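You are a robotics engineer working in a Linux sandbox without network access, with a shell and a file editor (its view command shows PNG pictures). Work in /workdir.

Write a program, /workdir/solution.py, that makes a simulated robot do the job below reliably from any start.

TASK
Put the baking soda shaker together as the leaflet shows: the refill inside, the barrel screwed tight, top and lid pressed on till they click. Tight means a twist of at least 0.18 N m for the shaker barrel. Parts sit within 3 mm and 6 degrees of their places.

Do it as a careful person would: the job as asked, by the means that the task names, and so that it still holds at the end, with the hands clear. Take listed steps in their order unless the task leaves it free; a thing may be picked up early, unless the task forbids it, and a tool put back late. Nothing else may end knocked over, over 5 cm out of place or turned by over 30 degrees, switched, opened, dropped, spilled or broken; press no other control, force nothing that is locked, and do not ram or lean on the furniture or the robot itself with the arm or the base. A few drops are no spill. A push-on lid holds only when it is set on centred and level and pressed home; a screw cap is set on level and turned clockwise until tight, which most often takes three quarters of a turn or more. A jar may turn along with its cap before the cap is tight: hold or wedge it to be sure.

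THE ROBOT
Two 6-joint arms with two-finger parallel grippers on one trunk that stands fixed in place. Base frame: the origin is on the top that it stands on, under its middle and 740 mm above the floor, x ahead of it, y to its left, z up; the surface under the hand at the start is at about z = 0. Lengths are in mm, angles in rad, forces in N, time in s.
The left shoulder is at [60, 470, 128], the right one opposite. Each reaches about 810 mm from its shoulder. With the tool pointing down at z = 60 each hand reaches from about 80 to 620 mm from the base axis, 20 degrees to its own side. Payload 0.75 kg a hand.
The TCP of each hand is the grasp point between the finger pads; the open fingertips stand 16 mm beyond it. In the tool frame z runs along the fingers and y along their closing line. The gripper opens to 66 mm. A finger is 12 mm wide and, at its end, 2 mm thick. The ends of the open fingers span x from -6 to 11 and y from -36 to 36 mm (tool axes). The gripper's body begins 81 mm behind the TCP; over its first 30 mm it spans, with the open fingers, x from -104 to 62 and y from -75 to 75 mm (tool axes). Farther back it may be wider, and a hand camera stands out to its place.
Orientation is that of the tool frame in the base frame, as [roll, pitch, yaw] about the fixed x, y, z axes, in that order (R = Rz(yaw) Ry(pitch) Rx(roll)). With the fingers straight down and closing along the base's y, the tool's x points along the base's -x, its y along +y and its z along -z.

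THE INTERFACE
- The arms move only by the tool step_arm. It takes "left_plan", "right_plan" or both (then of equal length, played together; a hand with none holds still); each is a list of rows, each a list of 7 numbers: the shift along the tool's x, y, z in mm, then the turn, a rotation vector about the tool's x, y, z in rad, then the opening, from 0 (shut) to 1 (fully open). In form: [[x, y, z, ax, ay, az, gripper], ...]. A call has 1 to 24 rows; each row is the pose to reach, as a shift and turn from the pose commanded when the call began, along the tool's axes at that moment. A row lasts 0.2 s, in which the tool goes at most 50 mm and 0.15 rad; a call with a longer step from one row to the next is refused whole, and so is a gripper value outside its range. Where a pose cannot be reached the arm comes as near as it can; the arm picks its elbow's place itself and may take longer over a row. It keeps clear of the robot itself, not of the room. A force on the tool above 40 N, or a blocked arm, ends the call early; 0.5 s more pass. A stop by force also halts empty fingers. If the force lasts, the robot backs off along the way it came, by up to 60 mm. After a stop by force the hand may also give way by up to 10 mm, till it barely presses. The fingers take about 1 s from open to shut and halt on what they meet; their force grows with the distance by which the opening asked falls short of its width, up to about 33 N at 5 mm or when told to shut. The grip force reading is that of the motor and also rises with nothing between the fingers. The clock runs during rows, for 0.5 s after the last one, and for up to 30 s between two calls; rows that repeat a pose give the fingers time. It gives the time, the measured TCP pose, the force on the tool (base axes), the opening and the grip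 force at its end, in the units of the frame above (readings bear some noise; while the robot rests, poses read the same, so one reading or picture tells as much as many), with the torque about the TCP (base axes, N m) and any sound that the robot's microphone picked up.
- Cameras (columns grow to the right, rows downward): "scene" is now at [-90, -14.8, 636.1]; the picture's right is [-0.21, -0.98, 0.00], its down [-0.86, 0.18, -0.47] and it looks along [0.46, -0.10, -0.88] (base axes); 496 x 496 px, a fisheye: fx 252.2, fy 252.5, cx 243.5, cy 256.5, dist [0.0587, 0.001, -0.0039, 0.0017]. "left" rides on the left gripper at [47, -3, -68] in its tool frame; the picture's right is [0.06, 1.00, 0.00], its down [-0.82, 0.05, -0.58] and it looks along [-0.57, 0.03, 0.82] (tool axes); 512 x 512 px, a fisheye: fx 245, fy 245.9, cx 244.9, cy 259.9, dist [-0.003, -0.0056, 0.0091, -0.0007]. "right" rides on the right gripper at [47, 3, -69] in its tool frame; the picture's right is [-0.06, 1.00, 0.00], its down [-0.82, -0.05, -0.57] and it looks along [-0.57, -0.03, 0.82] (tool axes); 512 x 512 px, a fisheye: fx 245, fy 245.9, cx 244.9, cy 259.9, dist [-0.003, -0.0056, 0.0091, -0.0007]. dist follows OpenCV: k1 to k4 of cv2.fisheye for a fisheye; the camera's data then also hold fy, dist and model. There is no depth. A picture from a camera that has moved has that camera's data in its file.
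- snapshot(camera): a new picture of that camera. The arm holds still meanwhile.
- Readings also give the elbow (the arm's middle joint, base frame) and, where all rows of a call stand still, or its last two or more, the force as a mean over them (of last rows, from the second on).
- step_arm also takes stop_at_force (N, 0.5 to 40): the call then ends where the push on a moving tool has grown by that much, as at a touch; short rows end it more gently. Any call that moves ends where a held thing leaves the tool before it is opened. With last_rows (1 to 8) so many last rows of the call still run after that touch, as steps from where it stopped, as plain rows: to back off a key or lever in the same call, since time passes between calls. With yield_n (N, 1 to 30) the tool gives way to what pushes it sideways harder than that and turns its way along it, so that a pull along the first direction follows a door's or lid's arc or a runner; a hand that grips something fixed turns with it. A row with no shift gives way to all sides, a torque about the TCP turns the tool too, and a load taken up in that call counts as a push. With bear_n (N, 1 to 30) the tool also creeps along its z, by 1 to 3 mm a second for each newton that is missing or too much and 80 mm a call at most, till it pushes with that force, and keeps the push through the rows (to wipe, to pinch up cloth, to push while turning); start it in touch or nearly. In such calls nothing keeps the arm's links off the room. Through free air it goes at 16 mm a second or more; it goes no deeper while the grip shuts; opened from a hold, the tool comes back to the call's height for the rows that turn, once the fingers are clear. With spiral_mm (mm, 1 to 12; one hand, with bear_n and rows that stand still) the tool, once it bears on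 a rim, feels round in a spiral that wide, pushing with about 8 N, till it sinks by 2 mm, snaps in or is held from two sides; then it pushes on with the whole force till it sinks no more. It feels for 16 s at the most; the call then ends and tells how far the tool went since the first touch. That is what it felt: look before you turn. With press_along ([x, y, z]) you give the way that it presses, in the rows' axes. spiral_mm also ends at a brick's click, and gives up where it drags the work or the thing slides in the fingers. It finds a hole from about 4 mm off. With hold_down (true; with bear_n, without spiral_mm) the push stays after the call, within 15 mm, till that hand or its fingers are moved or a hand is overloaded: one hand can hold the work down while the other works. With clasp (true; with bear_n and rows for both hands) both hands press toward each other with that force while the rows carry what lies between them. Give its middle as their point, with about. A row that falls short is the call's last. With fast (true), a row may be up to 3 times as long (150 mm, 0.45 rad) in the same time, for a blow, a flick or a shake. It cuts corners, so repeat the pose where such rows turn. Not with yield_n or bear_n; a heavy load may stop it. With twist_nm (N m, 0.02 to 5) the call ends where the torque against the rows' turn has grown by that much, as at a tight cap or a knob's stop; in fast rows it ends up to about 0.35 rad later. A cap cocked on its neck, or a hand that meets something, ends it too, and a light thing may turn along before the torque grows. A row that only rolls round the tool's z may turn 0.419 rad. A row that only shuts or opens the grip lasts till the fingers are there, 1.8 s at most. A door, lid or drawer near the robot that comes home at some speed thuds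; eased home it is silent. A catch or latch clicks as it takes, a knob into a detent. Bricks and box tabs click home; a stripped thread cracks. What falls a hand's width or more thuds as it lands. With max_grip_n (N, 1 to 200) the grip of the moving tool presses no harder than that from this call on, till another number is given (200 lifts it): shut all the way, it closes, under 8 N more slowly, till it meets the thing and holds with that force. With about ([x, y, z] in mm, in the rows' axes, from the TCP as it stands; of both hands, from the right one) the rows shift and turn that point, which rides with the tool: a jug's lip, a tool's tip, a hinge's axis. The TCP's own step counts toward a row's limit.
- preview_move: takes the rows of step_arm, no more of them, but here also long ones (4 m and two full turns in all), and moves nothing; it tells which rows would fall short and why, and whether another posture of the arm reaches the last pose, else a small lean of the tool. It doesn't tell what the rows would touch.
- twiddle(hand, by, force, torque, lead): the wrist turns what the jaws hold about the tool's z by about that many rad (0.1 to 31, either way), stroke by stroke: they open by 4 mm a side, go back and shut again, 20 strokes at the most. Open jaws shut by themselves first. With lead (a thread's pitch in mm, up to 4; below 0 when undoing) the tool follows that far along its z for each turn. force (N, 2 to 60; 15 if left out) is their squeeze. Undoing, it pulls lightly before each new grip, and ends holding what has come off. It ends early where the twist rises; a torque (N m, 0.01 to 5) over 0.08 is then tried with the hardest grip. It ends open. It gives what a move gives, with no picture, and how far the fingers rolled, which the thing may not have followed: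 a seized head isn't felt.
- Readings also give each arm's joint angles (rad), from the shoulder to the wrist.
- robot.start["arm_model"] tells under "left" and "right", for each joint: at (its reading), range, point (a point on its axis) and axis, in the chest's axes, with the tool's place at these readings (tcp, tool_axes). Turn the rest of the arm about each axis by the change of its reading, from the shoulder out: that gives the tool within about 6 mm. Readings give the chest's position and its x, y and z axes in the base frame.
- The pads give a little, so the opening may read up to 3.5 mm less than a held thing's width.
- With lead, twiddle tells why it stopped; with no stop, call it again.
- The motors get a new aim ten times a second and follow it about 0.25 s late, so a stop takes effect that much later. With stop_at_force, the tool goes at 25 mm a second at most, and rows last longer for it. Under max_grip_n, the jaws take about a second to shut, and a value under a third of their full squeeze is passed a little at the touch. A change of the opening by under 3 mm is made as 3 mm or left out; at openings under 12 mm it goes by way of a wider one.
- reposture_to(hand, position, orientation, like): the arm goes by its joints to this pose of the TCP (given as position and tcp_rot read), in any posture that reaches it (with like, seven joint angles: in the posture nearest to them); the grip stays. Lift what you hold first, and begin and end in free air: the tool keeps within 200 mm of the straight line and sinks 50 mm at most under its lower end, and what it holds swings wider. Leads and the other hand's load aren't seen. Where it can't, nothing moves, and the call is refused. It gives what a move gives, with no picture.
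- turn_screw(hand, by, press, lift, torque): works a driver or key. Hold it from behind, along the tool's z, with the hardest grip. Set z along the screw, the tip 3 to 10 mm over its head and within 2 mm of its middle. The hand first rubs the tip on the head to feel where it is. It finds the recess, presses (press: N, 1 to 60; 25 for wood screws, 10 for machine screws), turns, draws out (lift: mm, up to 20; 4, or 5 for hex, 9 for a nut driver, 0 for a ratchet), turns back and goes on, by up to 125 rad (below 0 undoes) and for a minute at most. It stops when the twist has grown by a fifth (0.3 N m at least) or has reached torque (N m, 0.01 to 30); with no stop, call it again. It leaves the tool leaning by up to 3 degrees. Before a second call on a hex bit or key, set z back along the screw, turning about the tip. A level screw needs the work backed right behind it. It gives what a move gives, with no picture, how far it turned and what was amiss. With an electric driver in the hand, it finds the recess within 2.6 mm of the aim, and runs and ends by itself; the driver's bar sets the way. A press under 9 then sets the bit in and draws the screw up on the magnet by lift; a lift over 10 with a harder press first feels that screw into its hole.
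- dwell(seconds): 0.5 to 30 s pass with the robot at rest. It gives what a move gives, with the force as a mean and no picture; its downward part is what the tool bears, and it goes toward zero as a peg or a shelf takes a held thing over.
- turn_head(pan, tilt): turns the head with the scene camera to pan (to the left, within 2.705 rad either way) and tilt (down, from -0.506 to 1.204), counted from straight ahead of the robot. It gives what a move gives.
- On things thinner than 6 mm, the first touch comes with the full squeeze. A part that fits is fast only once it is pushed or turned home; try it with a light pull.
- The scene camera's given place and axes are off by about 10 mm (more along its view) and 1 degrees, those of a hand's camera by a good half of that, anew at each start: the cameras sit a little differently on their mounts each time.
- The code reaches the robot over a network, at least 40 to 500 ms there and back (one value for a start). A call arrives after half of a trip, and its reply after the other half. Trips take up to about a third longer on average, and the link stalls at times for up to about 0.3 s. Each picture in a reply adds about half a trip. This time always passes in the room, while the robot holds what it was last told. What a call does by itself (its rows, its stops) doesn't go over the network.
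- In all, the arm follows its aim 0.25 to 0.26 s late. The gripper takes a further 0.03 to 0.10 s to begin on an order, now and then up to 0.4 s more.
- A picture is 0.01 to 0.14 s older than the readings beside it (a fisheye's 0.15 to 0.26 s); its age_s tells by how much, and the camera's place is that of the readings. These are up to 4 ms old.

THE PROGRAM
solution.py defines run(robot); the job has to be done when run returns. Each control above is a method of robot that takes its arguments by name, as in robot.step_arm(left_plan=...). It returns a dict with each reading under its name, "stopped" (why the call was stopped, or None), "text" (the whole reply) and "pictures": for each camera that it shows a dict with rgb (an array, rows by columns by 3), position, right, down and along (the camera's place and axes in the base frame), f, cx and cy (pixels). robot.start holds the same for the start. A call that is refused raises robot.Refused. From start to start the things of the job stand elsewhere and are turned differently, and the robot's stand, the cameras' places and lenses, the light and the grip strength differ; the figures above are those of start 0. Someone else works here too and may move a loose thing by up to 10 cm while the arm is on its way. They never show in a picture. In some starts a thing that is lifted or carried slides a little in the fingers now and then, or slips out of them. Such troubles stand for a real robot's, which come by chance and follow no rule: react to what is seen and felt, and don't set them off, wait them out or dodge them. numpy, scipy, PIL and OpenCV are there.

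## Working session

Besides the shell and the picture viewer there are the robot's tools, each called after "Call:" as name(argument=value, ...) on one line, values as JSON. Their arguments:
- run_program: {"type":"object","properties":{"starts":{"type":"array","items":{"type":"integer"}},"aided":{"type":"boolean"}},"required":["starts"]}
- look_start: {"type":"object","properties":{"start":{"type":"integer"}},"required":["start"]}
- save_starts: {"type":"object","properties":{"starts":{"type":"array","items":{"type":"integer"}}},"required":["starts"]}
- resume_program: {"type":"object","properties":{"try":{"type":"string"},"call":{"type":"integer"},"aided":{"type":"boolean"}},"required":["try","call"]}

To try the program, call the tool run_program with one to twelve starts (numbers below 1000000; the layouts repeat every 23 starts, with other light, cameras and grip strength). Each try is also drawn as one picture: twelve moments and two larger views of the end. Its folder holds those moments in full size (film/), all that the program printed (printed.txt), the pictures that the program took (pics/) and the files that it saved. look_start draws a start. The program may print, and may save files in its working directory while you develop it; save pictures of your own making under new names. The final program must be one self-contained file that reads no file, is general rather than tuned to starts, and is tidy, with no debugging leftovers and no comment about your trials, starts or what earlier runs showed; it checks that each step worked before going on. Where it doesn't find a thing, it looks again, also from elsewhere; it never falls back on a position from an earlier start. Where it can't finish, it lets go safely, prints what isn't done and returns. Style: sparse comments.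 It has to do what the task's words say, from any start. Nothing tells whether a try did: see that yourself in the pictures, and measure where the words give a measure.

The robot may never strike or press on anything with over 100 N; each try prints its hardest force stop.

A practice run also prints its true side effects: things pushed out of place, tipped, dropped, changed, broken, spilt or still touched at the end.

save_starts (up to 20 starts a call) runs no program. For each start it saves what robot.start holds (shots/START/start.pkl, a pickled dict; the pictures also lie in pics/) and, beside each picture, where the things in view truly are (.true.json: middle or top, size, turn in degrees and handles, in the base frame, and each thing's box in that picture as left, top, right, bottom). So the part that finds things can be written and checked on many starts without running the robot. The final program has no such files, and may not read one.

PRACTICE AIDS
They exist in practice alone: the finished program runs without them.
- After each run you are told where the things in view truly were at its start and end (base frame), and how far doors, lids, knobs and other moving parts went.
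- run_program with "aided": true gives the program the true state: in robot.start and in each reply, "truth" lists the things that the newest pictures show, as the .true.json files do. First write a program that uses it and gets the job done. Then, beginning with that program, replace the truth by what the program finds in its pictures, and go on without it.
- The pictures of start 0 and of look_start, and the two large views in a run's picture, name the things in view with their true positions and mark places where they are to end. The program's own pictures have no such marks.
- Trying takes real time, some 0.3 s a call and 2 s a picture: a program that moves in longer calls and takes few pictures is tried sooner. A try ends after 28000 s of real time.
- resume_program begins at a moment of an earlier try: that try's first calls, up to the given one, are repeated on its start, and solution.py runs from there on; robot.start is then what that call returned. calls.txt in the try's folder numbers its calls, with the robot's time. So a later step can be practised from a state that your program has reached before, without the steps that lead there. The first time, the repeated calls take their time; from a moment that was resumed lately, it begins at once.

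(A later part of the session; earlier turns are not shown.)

Call:
run_program(starts=[163,164,165,166,167,168,169,170,171,172,173])

```text
start 163: the program ran to its end; ended at 968 s after 523 calls; force stops 0; side effects: none; picture: runs/073_start163/film.png
truly, at the start (base frame, mm): shaker cup middle [146.0, 59.0, 35.0], turned -55.0 degrees; baking soda refill middle [210.0, 314.0, 50.0], turned -78.0 degrees; shaker seal middle [197.0, 150.0, 13.0], turned 106.0 degrees; grip band middle [268.0, 39.0, 23.0], turned -75.0 degrees; lump sieve middle [160.0, -163.0, 15.0], turned -95.0 degrees; shaker barrel middle [302.0, 147.0, 38.0], turned 10.0 degrees; sprinkler top middle [248.0, -339.0, 25.0], turned 61.0 degrees; shaker lid middle [306.0, -118.0, 15.0], turned 23.0 degrees; shaker board middle [370.0, 30.0, 5.0], turned -90.0 degrees; shaker leaflet middle [678.0, -4.0, 133.0], turned -90.0 degrees
truly, at the end (base frame, mm): shaker cup middle [206.0, 14.0, 38.0], turned -143.0 degrees; baking soda refill middle [206.0, 14.0, 55.0], turned 37.0 degrees; shaker seal middle [205.0, 14.0, 53.0], turned -153.0 degrees; grip band middle [206.0, 14.0, 84.0], turned 16.0 degrees; lump sieve middle [206.0, 14.0, 115.0], turned -126.0 degrees; shaker barrel middle [206.0, 14.0, 86.0], turned 82.0 degrees; sprinkler top middle [206.0, 14.0, 119.0], turned 0.0 degrees; shaker lid middle [206.0, 14.0, 133.0], turned -64.0 degrees

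start 164: the program ran to its end; ended at 564 s after 386 calls; force stops 0; side effects: none; picture: runs/073_start164/film.png
truly, at the start (base frame, mm): shaker cup middle [167.0, 25.0, 38.0], turned 63.0 degrees; baking soda refill middle [201.0, 297.0, 50.0], turned -173.0 degrees; shaker seal middle [289.0, 154.0, 13.0], turned -13.0 degrees; grip band middle [312.0, -413.0, 22.0], turned -92.0 degrees; lump sieve middle [299.0, -84.0, 17.0], turned -2.0 degrees; shaker barrel middle [192.0, 148.0, 38.0], turned -34.0 degrees; sprinkler top middle [203.0, -320.0, 25.0], turned -117.0 degrees; shaker lid middle [269.0, -229.0, 15.0], turned -14.0 degrees; shaker board middle [354.0, -6.0, 5.0], turned -89.0 degrees; shaker leaflet middle [680.0, -82.0, 133.0], turned -90.0 degrees
truly, at the end (base frame, mm): shaker cup middle [202.0, 6.0, 38.0], turned 41.0 degrees; baking soda refill middle [202.0, 6.0, 55.0], turned -114.0 degrees; shaker seal middle [202.0, 7.0, 53.0], turned 37.0 degrees; grip band middle [203.0, 6.0, 84.0], turned 144.0 degrees; lump sieve middle [202.0, 7.0, 115.0], turned -83.0 degrees; shaker barrel middle [202.0, 6.0, 86.0], turned 37.0 degrees; sprinkler top middle [202.0, 6.0, 119.0], turned 163.0 degrees; shaker lid middle [202.0, 6.0, 133.0], turned -91.0 degrees

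start 165: the program ran to its end; ended at 615 s after 441 calls; force stops 0; side effects: none; picture: runs/073_start165/film.png
truly, at the start (base frame, mm): shaker cup middle [303.0, 27.0, 38.0], turned 103.0 degrees; baking soda refill middle [169.0, 335.0, 50.0], turned -80.0 degrees; shaker seal middle [310.0, 398.0, 13.0], turned -132.0 degrees; grip band middle [286.0, -215.0, 23.0], turned -22.0 degrees; lump sieve middle [185.0, -293.0, 17.0], turned -16.0 degrees; shaker barrel middle [66.0, 146.0, 29.0], turned 170.0 degrees; sprinkler top middle [309.0, -126.0, 25.0], turned -76.0 degrees; shaker lid middle [158.0, -206.0, 15.0], turned 34.0 degrees; shaker board middle [362.0, 37.0, 5.0], turned -91.0 degrees; shaker leaflet middle [680.0, 29.0, 133.0], turned -91.0 degrees
truly, at the end (base frame, mm): shaker cup middle [204.0, 6.0, 38.0], turned 91.0 degrees; baking soda refill middle [205.0, 6.0, 55.0], turned 1.0 degrees; shaker seal middle [204.0, 6.0, 53.0], turned -83.0 degrees; grip band middle [203.0, 5.0, 84.0], turned -100.0 degrees; lump sieve middle [204.0, 5.0, 115.0], turned -101.0 degrees; shaker barrel middle [204.0, 6.0, 86.0], turned -108.0 degrees; sprinkler top middle [204.0, 6.0, 119.0], turned -162.0 degrees; shaker lid middle [204.0, 6.0, 133.0], turned 3.0 degrees

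start 166: the program ran to its end; ended at 654 s after 482 calls; force stops 0; side effects: none; picture: runs/073_start166/film.png
truly, at the start (base frame, mm): shaker cup middle [305.0, 149.0, 38.0], turned -113.0 degrees; baking soda refill middle [102.0, 130.0, 21.0], turned -93.0 degrees; shaker seal middle [248.0, 264.0, 13.0], turned 31.0 degrees; grip band middle [207.0, 44.0, 23.0], turned -158.0 degrees; lump sieve middle [145.0, -95.0, 12.0], turned -132.0 degrees; shaker barrel middle [331.0, 491.0, 38.0], turned 69.0 degrees; sprinkler top middle [303.0, -279.0, 23.0], turned -60.0 degrees; shaker lid middle [193.0, -180.0, 15.0], turned -147.0 degrees; shaker board middle [370.0, 130.0, 5.0], turned -90.0 degrees; shaker leaflet middle [683.0, 159.0, 133.0], turned -90.0 degrees
truly, at the end (base frame, mm): shaker cup middle [250.0, 15.0, 38.0], turned 177.0 degrees; baking soda refill middle [250.0, 15.0, 55.0], turned 26.0 degrees; shaker seal middle [250.0, 16.0, 53.0], turned 52.0 degrees; grip band middle [249.0, 15.0, 84.0], turned -56.0 degrees; shaker barrel middle [250.0, 15.0, 86.0], turned 29.0 degrees; sprinkler top middle [250.0, 15.0, 119.0], turned 179.0 degrees; shaker lid middle [250.0, 15.0, 133.0], turned 111.0 degrees; shaker board middle [370.0, 130.0, 5.0], turned -90.0 degrees

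start 167: the program ran to its end; ended at 619 s after 413 calls; force stops 0; side effects: none; picture: runs/073_start167/film.png
truly, at the start (base frame, mm): shaker cup middle [317.0, 341.0, 38.0], turned 94.0 degrees; baking soda refill middle [270.0, 241.0, 50.0], turned -147.0 degrees; shaker seal middle [191.0, 348.0, 13.0], turned -105.0 degrees; grip band middle [217.0, 12.0, 23.0], turned 4.0 degrees; lump sieve middle [293.0, -354.0, 17.0], turned 160.0 degrees; shaker barrel middle [152.0, 254.0, 36.0], turned -176.0 degrees; sprinkler top middle [206.0, -259.0, 25.0], turned -158.0 degrees; shaker lid middle [189.0, -160.0, 15.0], turned -153.0 degrees; shaker board middle [367.0, 42.0, 5.0], turned -90.0 degrees; shaker leaflet middle [677.0, 30.0, 133.0], turned -90.0 degrees
truly, at the end (base frame, mm): shaker cup middle [213.0, 16.0, 38.0], turned 26.0 degrees; baking soda refill middle [213.0, 15.0, 55.0], turned -81.0 degrees; shaker seal middle [214.0, 16.0, 53.0], turned -50.0 degrees; grip band middle [214.0, 15.0, 84.0], turned 105.0 degrees; lump sieve middle [212.0, 15.0, 115.0], turned 29.0 degrees; shaker barrel middle [213.0, 16.0, 86.0], turned 15.0 degrees; sprinkler top middle [213.0, 16.0, 119.0], turned 115.0 degrees; shaker lid middle [213.0, 16.0, 133.0], turned 108.0 degrees

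start 168: the program ran to its end; ended at 796 s after 557 calls; force stops 1, the hardest at 40 N; side effects: none; picture: runs/073_start168/film.png
truly, at the start (base frame, mm): shaker cup middle [148.0, -104.0, 35.0], turned -15.0 degrees; baking soda refill middle [290.0, -80.0, 50.0], turned -126.0 degrees; shaker seal middle [231.0, 382.0, 13.0], turned 82.0 degrees; grip band middle [47.0, -100.0, 14.0], turned -116.0 degrees; lump sieve middle [155.0, 20.0, 14.0], turned 121.0 degrees; shaker barrel middle [272.0, 289.0, 38.0], turned 148.0 degrees; sprinkler top middle [284.0, -241.0, 25.0], turned 74.0 degrees; shaker lid middle [258.0, -351.0, 15.0], turned -95.0 degrees; shaker board middle [370.0, 30.0, 5.0], turned -90.0 degrees; shaker leaflet middle [677.0, 30.0, 133.0], turned -90.0 degrees
truly, at the end (base frame, mm): shaker cup middle [202.0, 10.0, 38.0], turned 52.0 degrees; shaker seal middle [202.0, 11.0, 53.0], turned 132.0 degrees; grip band middle [202.0, 10.0, 84.0], turned -77.0 degrees; lump sieve middle [202.0, 10.0, 115.0], turned 129.0 degrees; shaker barrel middle [202.0, 10.0, 86.0], turned -152.0 degrees; sprinkler top middle [202.0, 10.0, 119.0], turned -1.0 degrees; shaker lid middle [202.0, 10.0, 133.0], turned -154.0 degrees

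start 169: the program ran to its end; ended at 542 s after 401 calls; force stops 0; side effects: none; picture: runs/073_start169/film.png
truly, at the start (base frame, mm): shaker cup middle [286.0, -11.0, 38.0], turned 106.0 degrees; baking soda refill middle [236.0, 195.0, 50.0], turned 55.0 degrees; shaker seal middle [238.0, 300.0, 13.0], turned -13.0 degrees; grip band middle [204.0, -402.0, 23.0], turned -145.0 degrees; lump sieve middle [119.0, -165.0, 8.0], turned 8.0 degrees; shaker barrel middle [139.0, 81.0, 34.0], turned 22.0 degrees; sprinkler top middle [319.0, -413.0, 25.0], turned -34.0 degrees; shaker lid middle [161.0, -51.0, 14.0], turned -123.0 degrees; shaker board middle [370.0, -70.0, 5.0], turned -90.0 degrees; shaker leaflet middle [677.0, -70.0, 133.0], turned -90.0 degrees
truly, at the end (base frame, mm): shaker cup middle [291.0, 3.0, 38.0], turned 99.0 degrees; baking soda refill middle [291.0, 2.0, 55.0], turned 148.0 degrees; shaker seal middle [291.0, 3.0, 53.0], turned 64.0 degrees; grip band middle [292.0, 3.0, 84.0], turned 149.0 degrees; lump sieve middle [292.0, 3.0, 115.0], turned -110.0 degrees; shaker barrel middle [291.0, 3.0, 86.0], turned 50.0 degrees; sprinkler top middle [291.0, 3.0, 119.0], turned -87.0 degrees; shaker lid middle [291.0, 3.0, 133.0], turned -162.0 degrees

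start 170: the program ran to its end; ended at 737 s after 480 calls; force stops 0; side effects: none; picture: runs/073_start170/film.png
truly, at the start (base frame, mm): shaker cup middle [171.0, -265.0, 38.0], turned 156.0 degrees; baking soda refill middle [268.0, 97.0, 50.0], turned -27.0 degrees; shaker seal middle [224.0, 321.0, 13.0], turned -122.0 degrees; grip band middle [264.0, 9.0, 23.0], turned 30.0 degrees; lump sieve middle [49.0, -122.0, 8.0], turned -96.0 degrees; shaker barrel middle [106.0, -32.0, 29.0], turned 48.0 degrees; sprinkler top middle [314.0, -101.0, 25.0], turned 127.0 degrees; shaker lid middle [160.0, 58.0, 14.0], turned -11.0 degrees; shaker board middle [370.0, 30.0, 5.0], turned -90.0 degrees
truly, at the end (base frame, mm): shaker cup middle [209.0, -4.0, 38.0], turned -136.0 degrees; shaker seal middle [209.0, -2.0, 53.0], turned -49.0 degrees; grip band middle [209.0, -3.0, 84.0], turned -93.0 degrees; shaker barrel middle [209.0, -4.0, 86.0], turned -60.0 degrees; sprinkler top middle [209.0, -4.0, 119.0], turned 41.0 degrees; shaker lid middle [209.0, -4.0, 133.0], turned 78.0 degrees

start 171: the program ran to its end; ended at 600 s after 400 calls; force stops 0; side effects: none; picture: runs/073_start171/film.png
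truly, at the start (base frame, mm): shaker cup middle [276.0, -10.0, 38.0], turned -45.0 degrees; baking soda refill middle [168.0, -16.0, 50.0], turned 135.0 degrees; shaker seal middle [312.0, 119.0, 13.0], turned -85.0 degrees; grip band middle [175.0, -325.0, 23.0], turned 161.0 degrees; lump sieve middle [248.0, -146.0, 17.0], turned -109.0 degrees; shaker barrel middle [213.0, 206.0, 38.0], turned -101.0 degrees; sprinkler top middle [155.0, -100.0, 23.0], turned 116.0 degrees; shaker lid middle [317.0, -387.0, 15.0], turned -105.0 degrees; shaker board middle [368.0, -62.0, 5.0], turned -90.0 degrees; shaker leaflet middle [683.0, -85.0, 133.0], turned -91.0 degrees
truly, at the end (base frame, mm): shaker cup middle [274.0, 3.0, 38.0], turned -118.0 degrees; baking soda refill middle [274.0, 3.0, 55.0], turned -151.0 degrees; shaker seal middle [275.0, 4.0, 53.0], turned -61.0 degrees; grip band middle [274.0, 3.0, 84.0], turned 73.0 degrees; lump sieve middle [275.0, 4.0, 115.0], turned -161.0 degrees; shaker barrel middle [274.0, 3.0, 86.0], turned -78.0 degrees; sprinkler top middle [274.0, 3.0, 119.0], turned 86.0 degrees; shaker lid middle [274.0, 3.0, 133.0], turned -161.0 degrees

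start 172: the program ran to its end; ended at 547 s after 430 calls; force stops 0; side effects: none; picture: runs/073_start172/film.png
truly, at the start (base frame, mm): shaker cup middle [120.0, 55.0, 29.0], turned -51.0 degrees; baking soda refill middle [210.0, 279.0, 50.0], turned 94.0 degrees; shaker seal middle [317.0, 63.0, 13.0], turned 27.0 degrees; grip band middle [304.0, -135.0, 23.0], turned 85.0 degrees; lump sieve middle [253.0, -381.0, 17.0], turned 77.0 degrees; shaker barrel middle [275.0, -48.0, 38.0], turned -80.0 degrees; sprinkler top middle [224.0, -277.0, 25.0], turned 133.0 degrees; shaker lid middle [118.0, -170.0, 6.0], turned 156.0 degrees
truly, at the end (base frame, mm): shaker cup middle [201.0, 28.0, 38.0], turned -116.0 degrees; baking soda refill middle [202.0, 28.0, 55.0], turned 179.0 degrees; shaker seal middle [201.0, 29.0, 53.0], turned 116.0 degrees; grip band middle [201.0, 28.0, 84.0], turned -1.0 degrees; lump sieve middle [201.0, 28.0, 115.0], turned 27.0 degrees; shaker barrel middle [201.0, 28.0, 86.0], turned -179.0 degrees; sprinkler top middle [201.0, 28.0, 119.0], turned 50.0 degrees; shaker lid middle [201.0, 28.0, 133.0], turned 127.0 degrees

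start 173: the program ran to its end; ended at 739 s after 451 calls; force stops 0; side effects: none; picture: runs/073_start173/film.png
truly, at the start (base frame, mm): shaker cup middle [314.0, 41.0, 38.0], turned 176.0 degrees; baking soda refill middle [96.0, 162.0, 21.0], turned 86.0 degrees; shaker seal middle [326.0, 458.0, 13.0], turned 78.0 degrees; grip band middle [154.0, -15.0, 21.0], turned -137.0 degrees; lump sieve middle [306.0, -46.0, 17.0], turned 32.0 degrees; shaker barrel middle [207.0, 360.0, 38.0], turned 176.0 degrees; sprinkler top middle [283.0, -257.0, 25.0], turned -124.0 degrees; shaker lid middle [169.0, -108.0, 15.0], turned -140.0 degrees; shaker board middle [370.0, 80.0, 5.0], turned -90.0 degrees; shaker leaflet middle [677.0, 80.0, 133.0], turned -90.0 degrees
truly, at the end (base frame, mm): shaker cup middle [292.0, 5.0, 38.0], turned 154.0 degrees; baking soda refill middle [292.0, 5.0, 55.0], turned 15.0 degrees; shaker seal middle [292.0, 6.0, 53.0], turned 103.0 degrees; grip band middle [293.0, 6.0, 84.0], turned -174.0 degrees; lump sieve middle [292.0, 5.0, 115.0], turned -67.0 degrees; shaker barrel middle [292.0, 5.0, 86.0], turned -129.0 degrees; sprinkler top middle [292.0, 5.0, 119.0], turned 153.0 degrees; shaker lid middle [292.0, 5.0, 133.0], turned 1.0 degrees
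```

```bash
cd /workdir; cat runs/073_*/printed.txt; for d in runs/073_*; do echo "$d scenes: $(ls $d/pics/*_scene.png | xargs -n1 basename | cut -c1-3 | tr '\n' ' ')"; done
cat > dev/recov.py <<'EOF'
# rows of pictures round each extra survey of the given runs (the survey after setting the cup is left out)
import glob,cv2,numpy as np,os,sys
rows=[]; S=256
for d in sorted(sum((glob.glob(f'/workdir/runs/{int(r):03d}_start*') for r in sys.argv[1:]),[])):
    pics=sorted((int(os.path.basename(f).split('_')[0]),f) for f in glob.glob(d+'/pics/*.png'))
    heads=[n for n,f in pics if 'scene' in f][2:]
    def tuning(h): return sum('right' in f for n,f in [p for p in pics if p[0]>h][:6])==6 and h<130
    skip=[h for h in heads if tuning(h)][-1:]
    for h in heads:
        if h in skip or len(heads)==1: continue
        fs=[f for n,f in pics if n<h][-4:]+[f for n,f in pics if n>=h][:2]
        fs=[fs[0]]*(6-len(fs))+fs
        ims=[]
        for f in fs:
            im=cv2.resize(cv2.imread(f),(S,S),interpolation=cv2.INTER_AREA); im=(255*(im/255.)**0.8).astype(np.uint8)
            cv2.putText(im,d.split('start')[1]+' '+os.path.basename(f)[:-4],(4,16),0,0.55,(0,255,255),2); ims.append(im)
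        rows.append(np.hstack(ims))
print(len(rows))
for k in range(0,len(rows),7): cv2.imwrite(f'/tmp/m{k//7}.png',np.vstack(rows[k:k+7]))
EOF
rm -f /tmp/m?.png; python3 dev/recov.py 72 73
```

```text
runs/073_start163 scenes: 000 008 075 122 154 224 
runs/073_start164 scenes: 000 008 038 
runs/073_start165 scenes: 000 008 039 
runs/073_start166 scenes: 000 008 063 095 
runs/073_start167 scenes: 000 008 068 
runs/073_start168 scenes: 000 008 077 416 425 474 
runs/073_start169 scenes: 000 008 043 
runs/073_start170 scenes: 000 008 105 
runs/073_start171 scenes: 000 008 044 
runs/073_start172 scenes: 000 007 044 
runs/073_start173 scenes: 000 008 075 
15
```

View /tmp/m0.png

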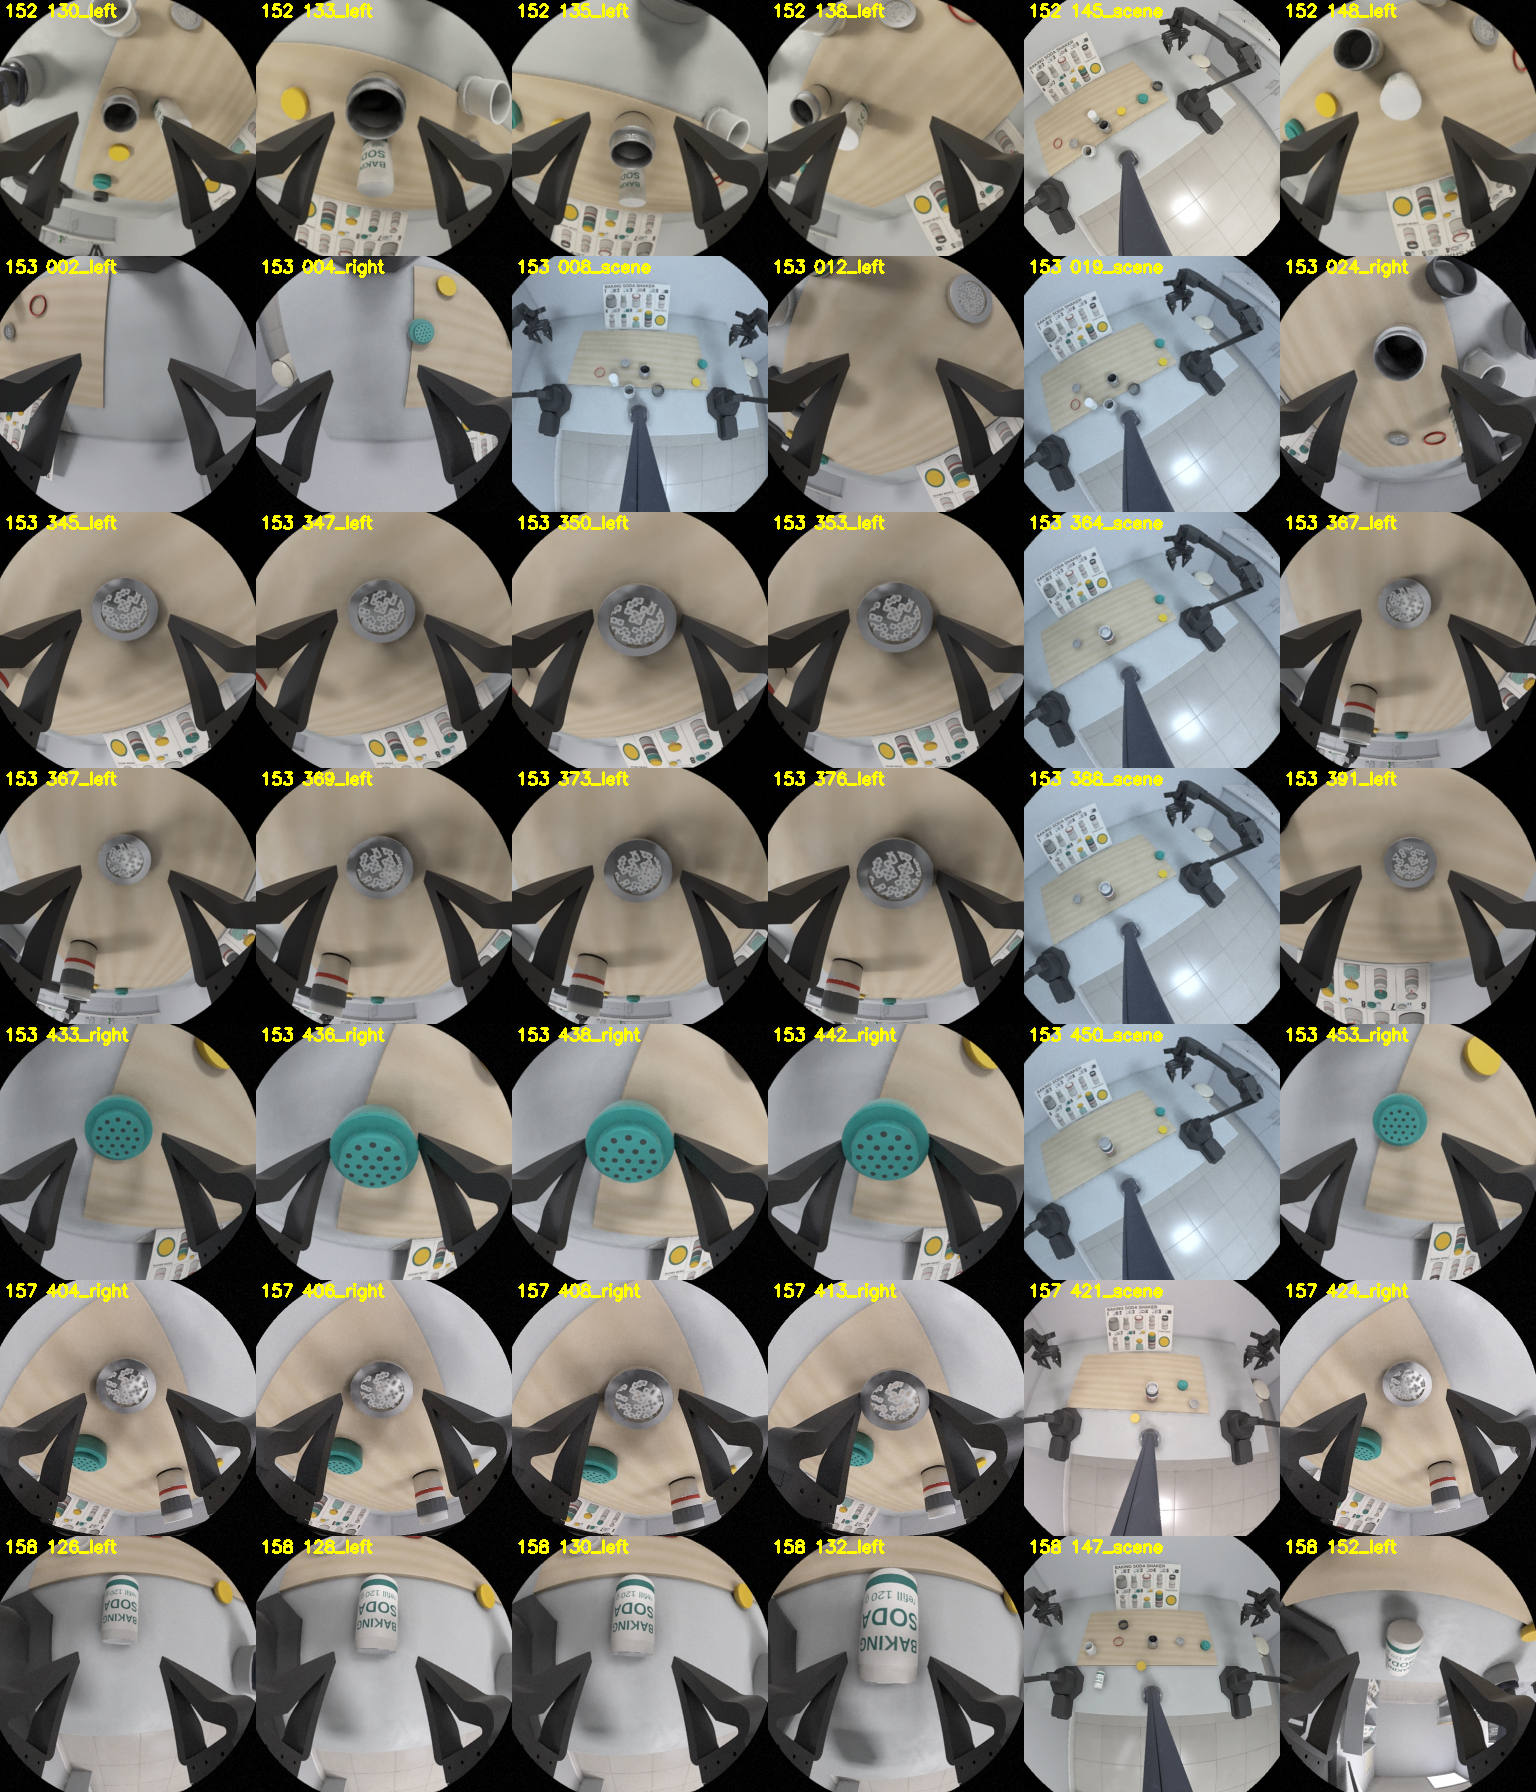

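View /tmp/m1.png

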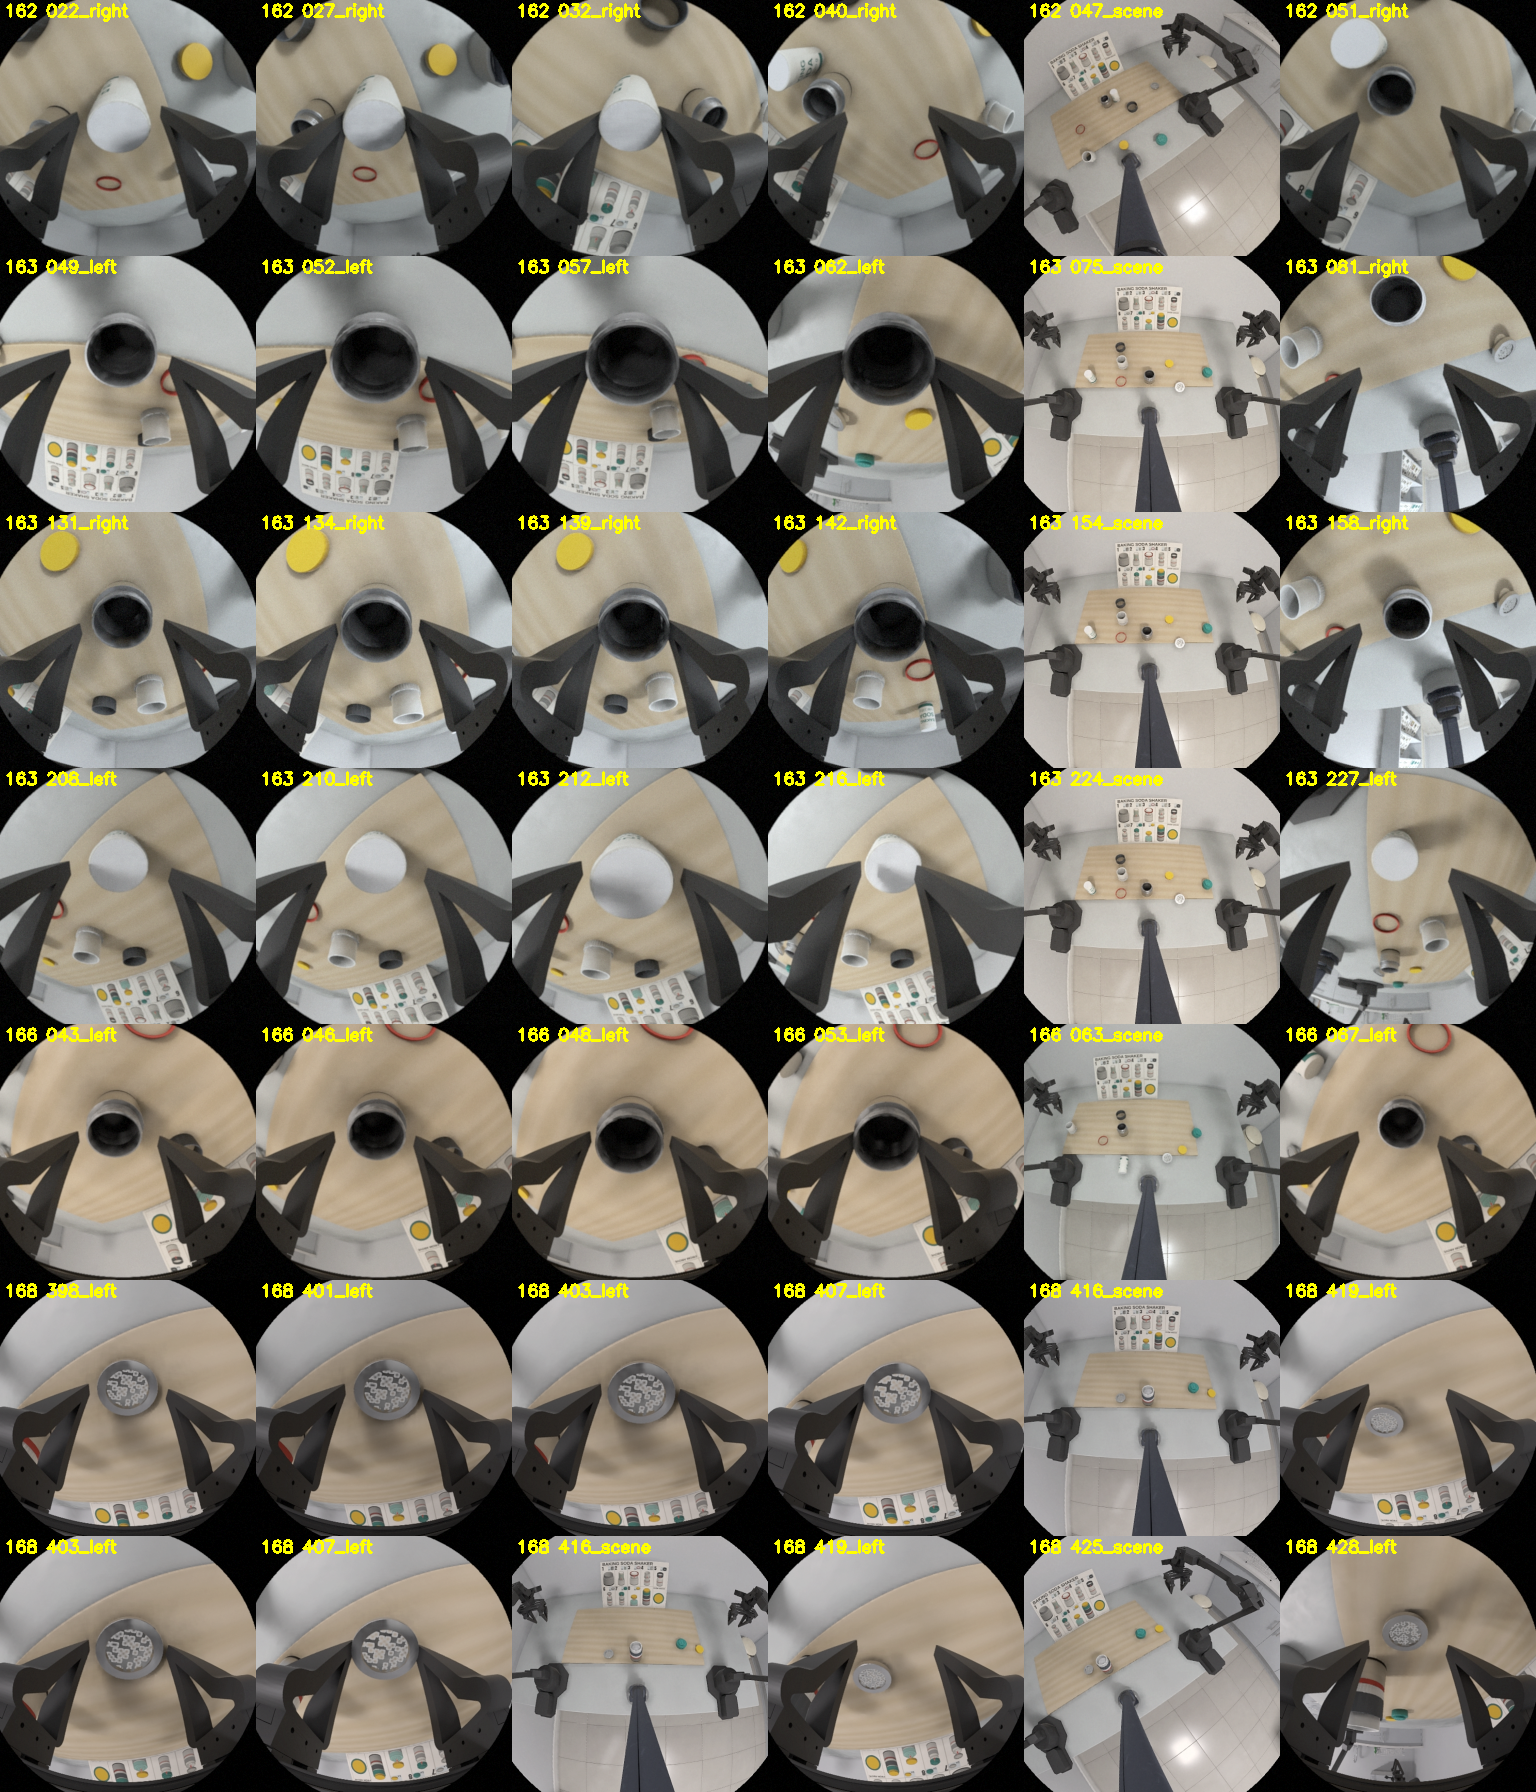

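```bash
cd /workdir && diff solution.py dev/solution_final72.py && echo same && wc -l solution.py && ls -d runs/* 2>/dev/null | tail -5; ls
```

```text
same
1755 solution.py
runs/073_start169
runs/073_start170
runs/073_start171
runs/073_start172
runs/073_start173
dev
pics
runs
shots
solution.py
src
start0
```

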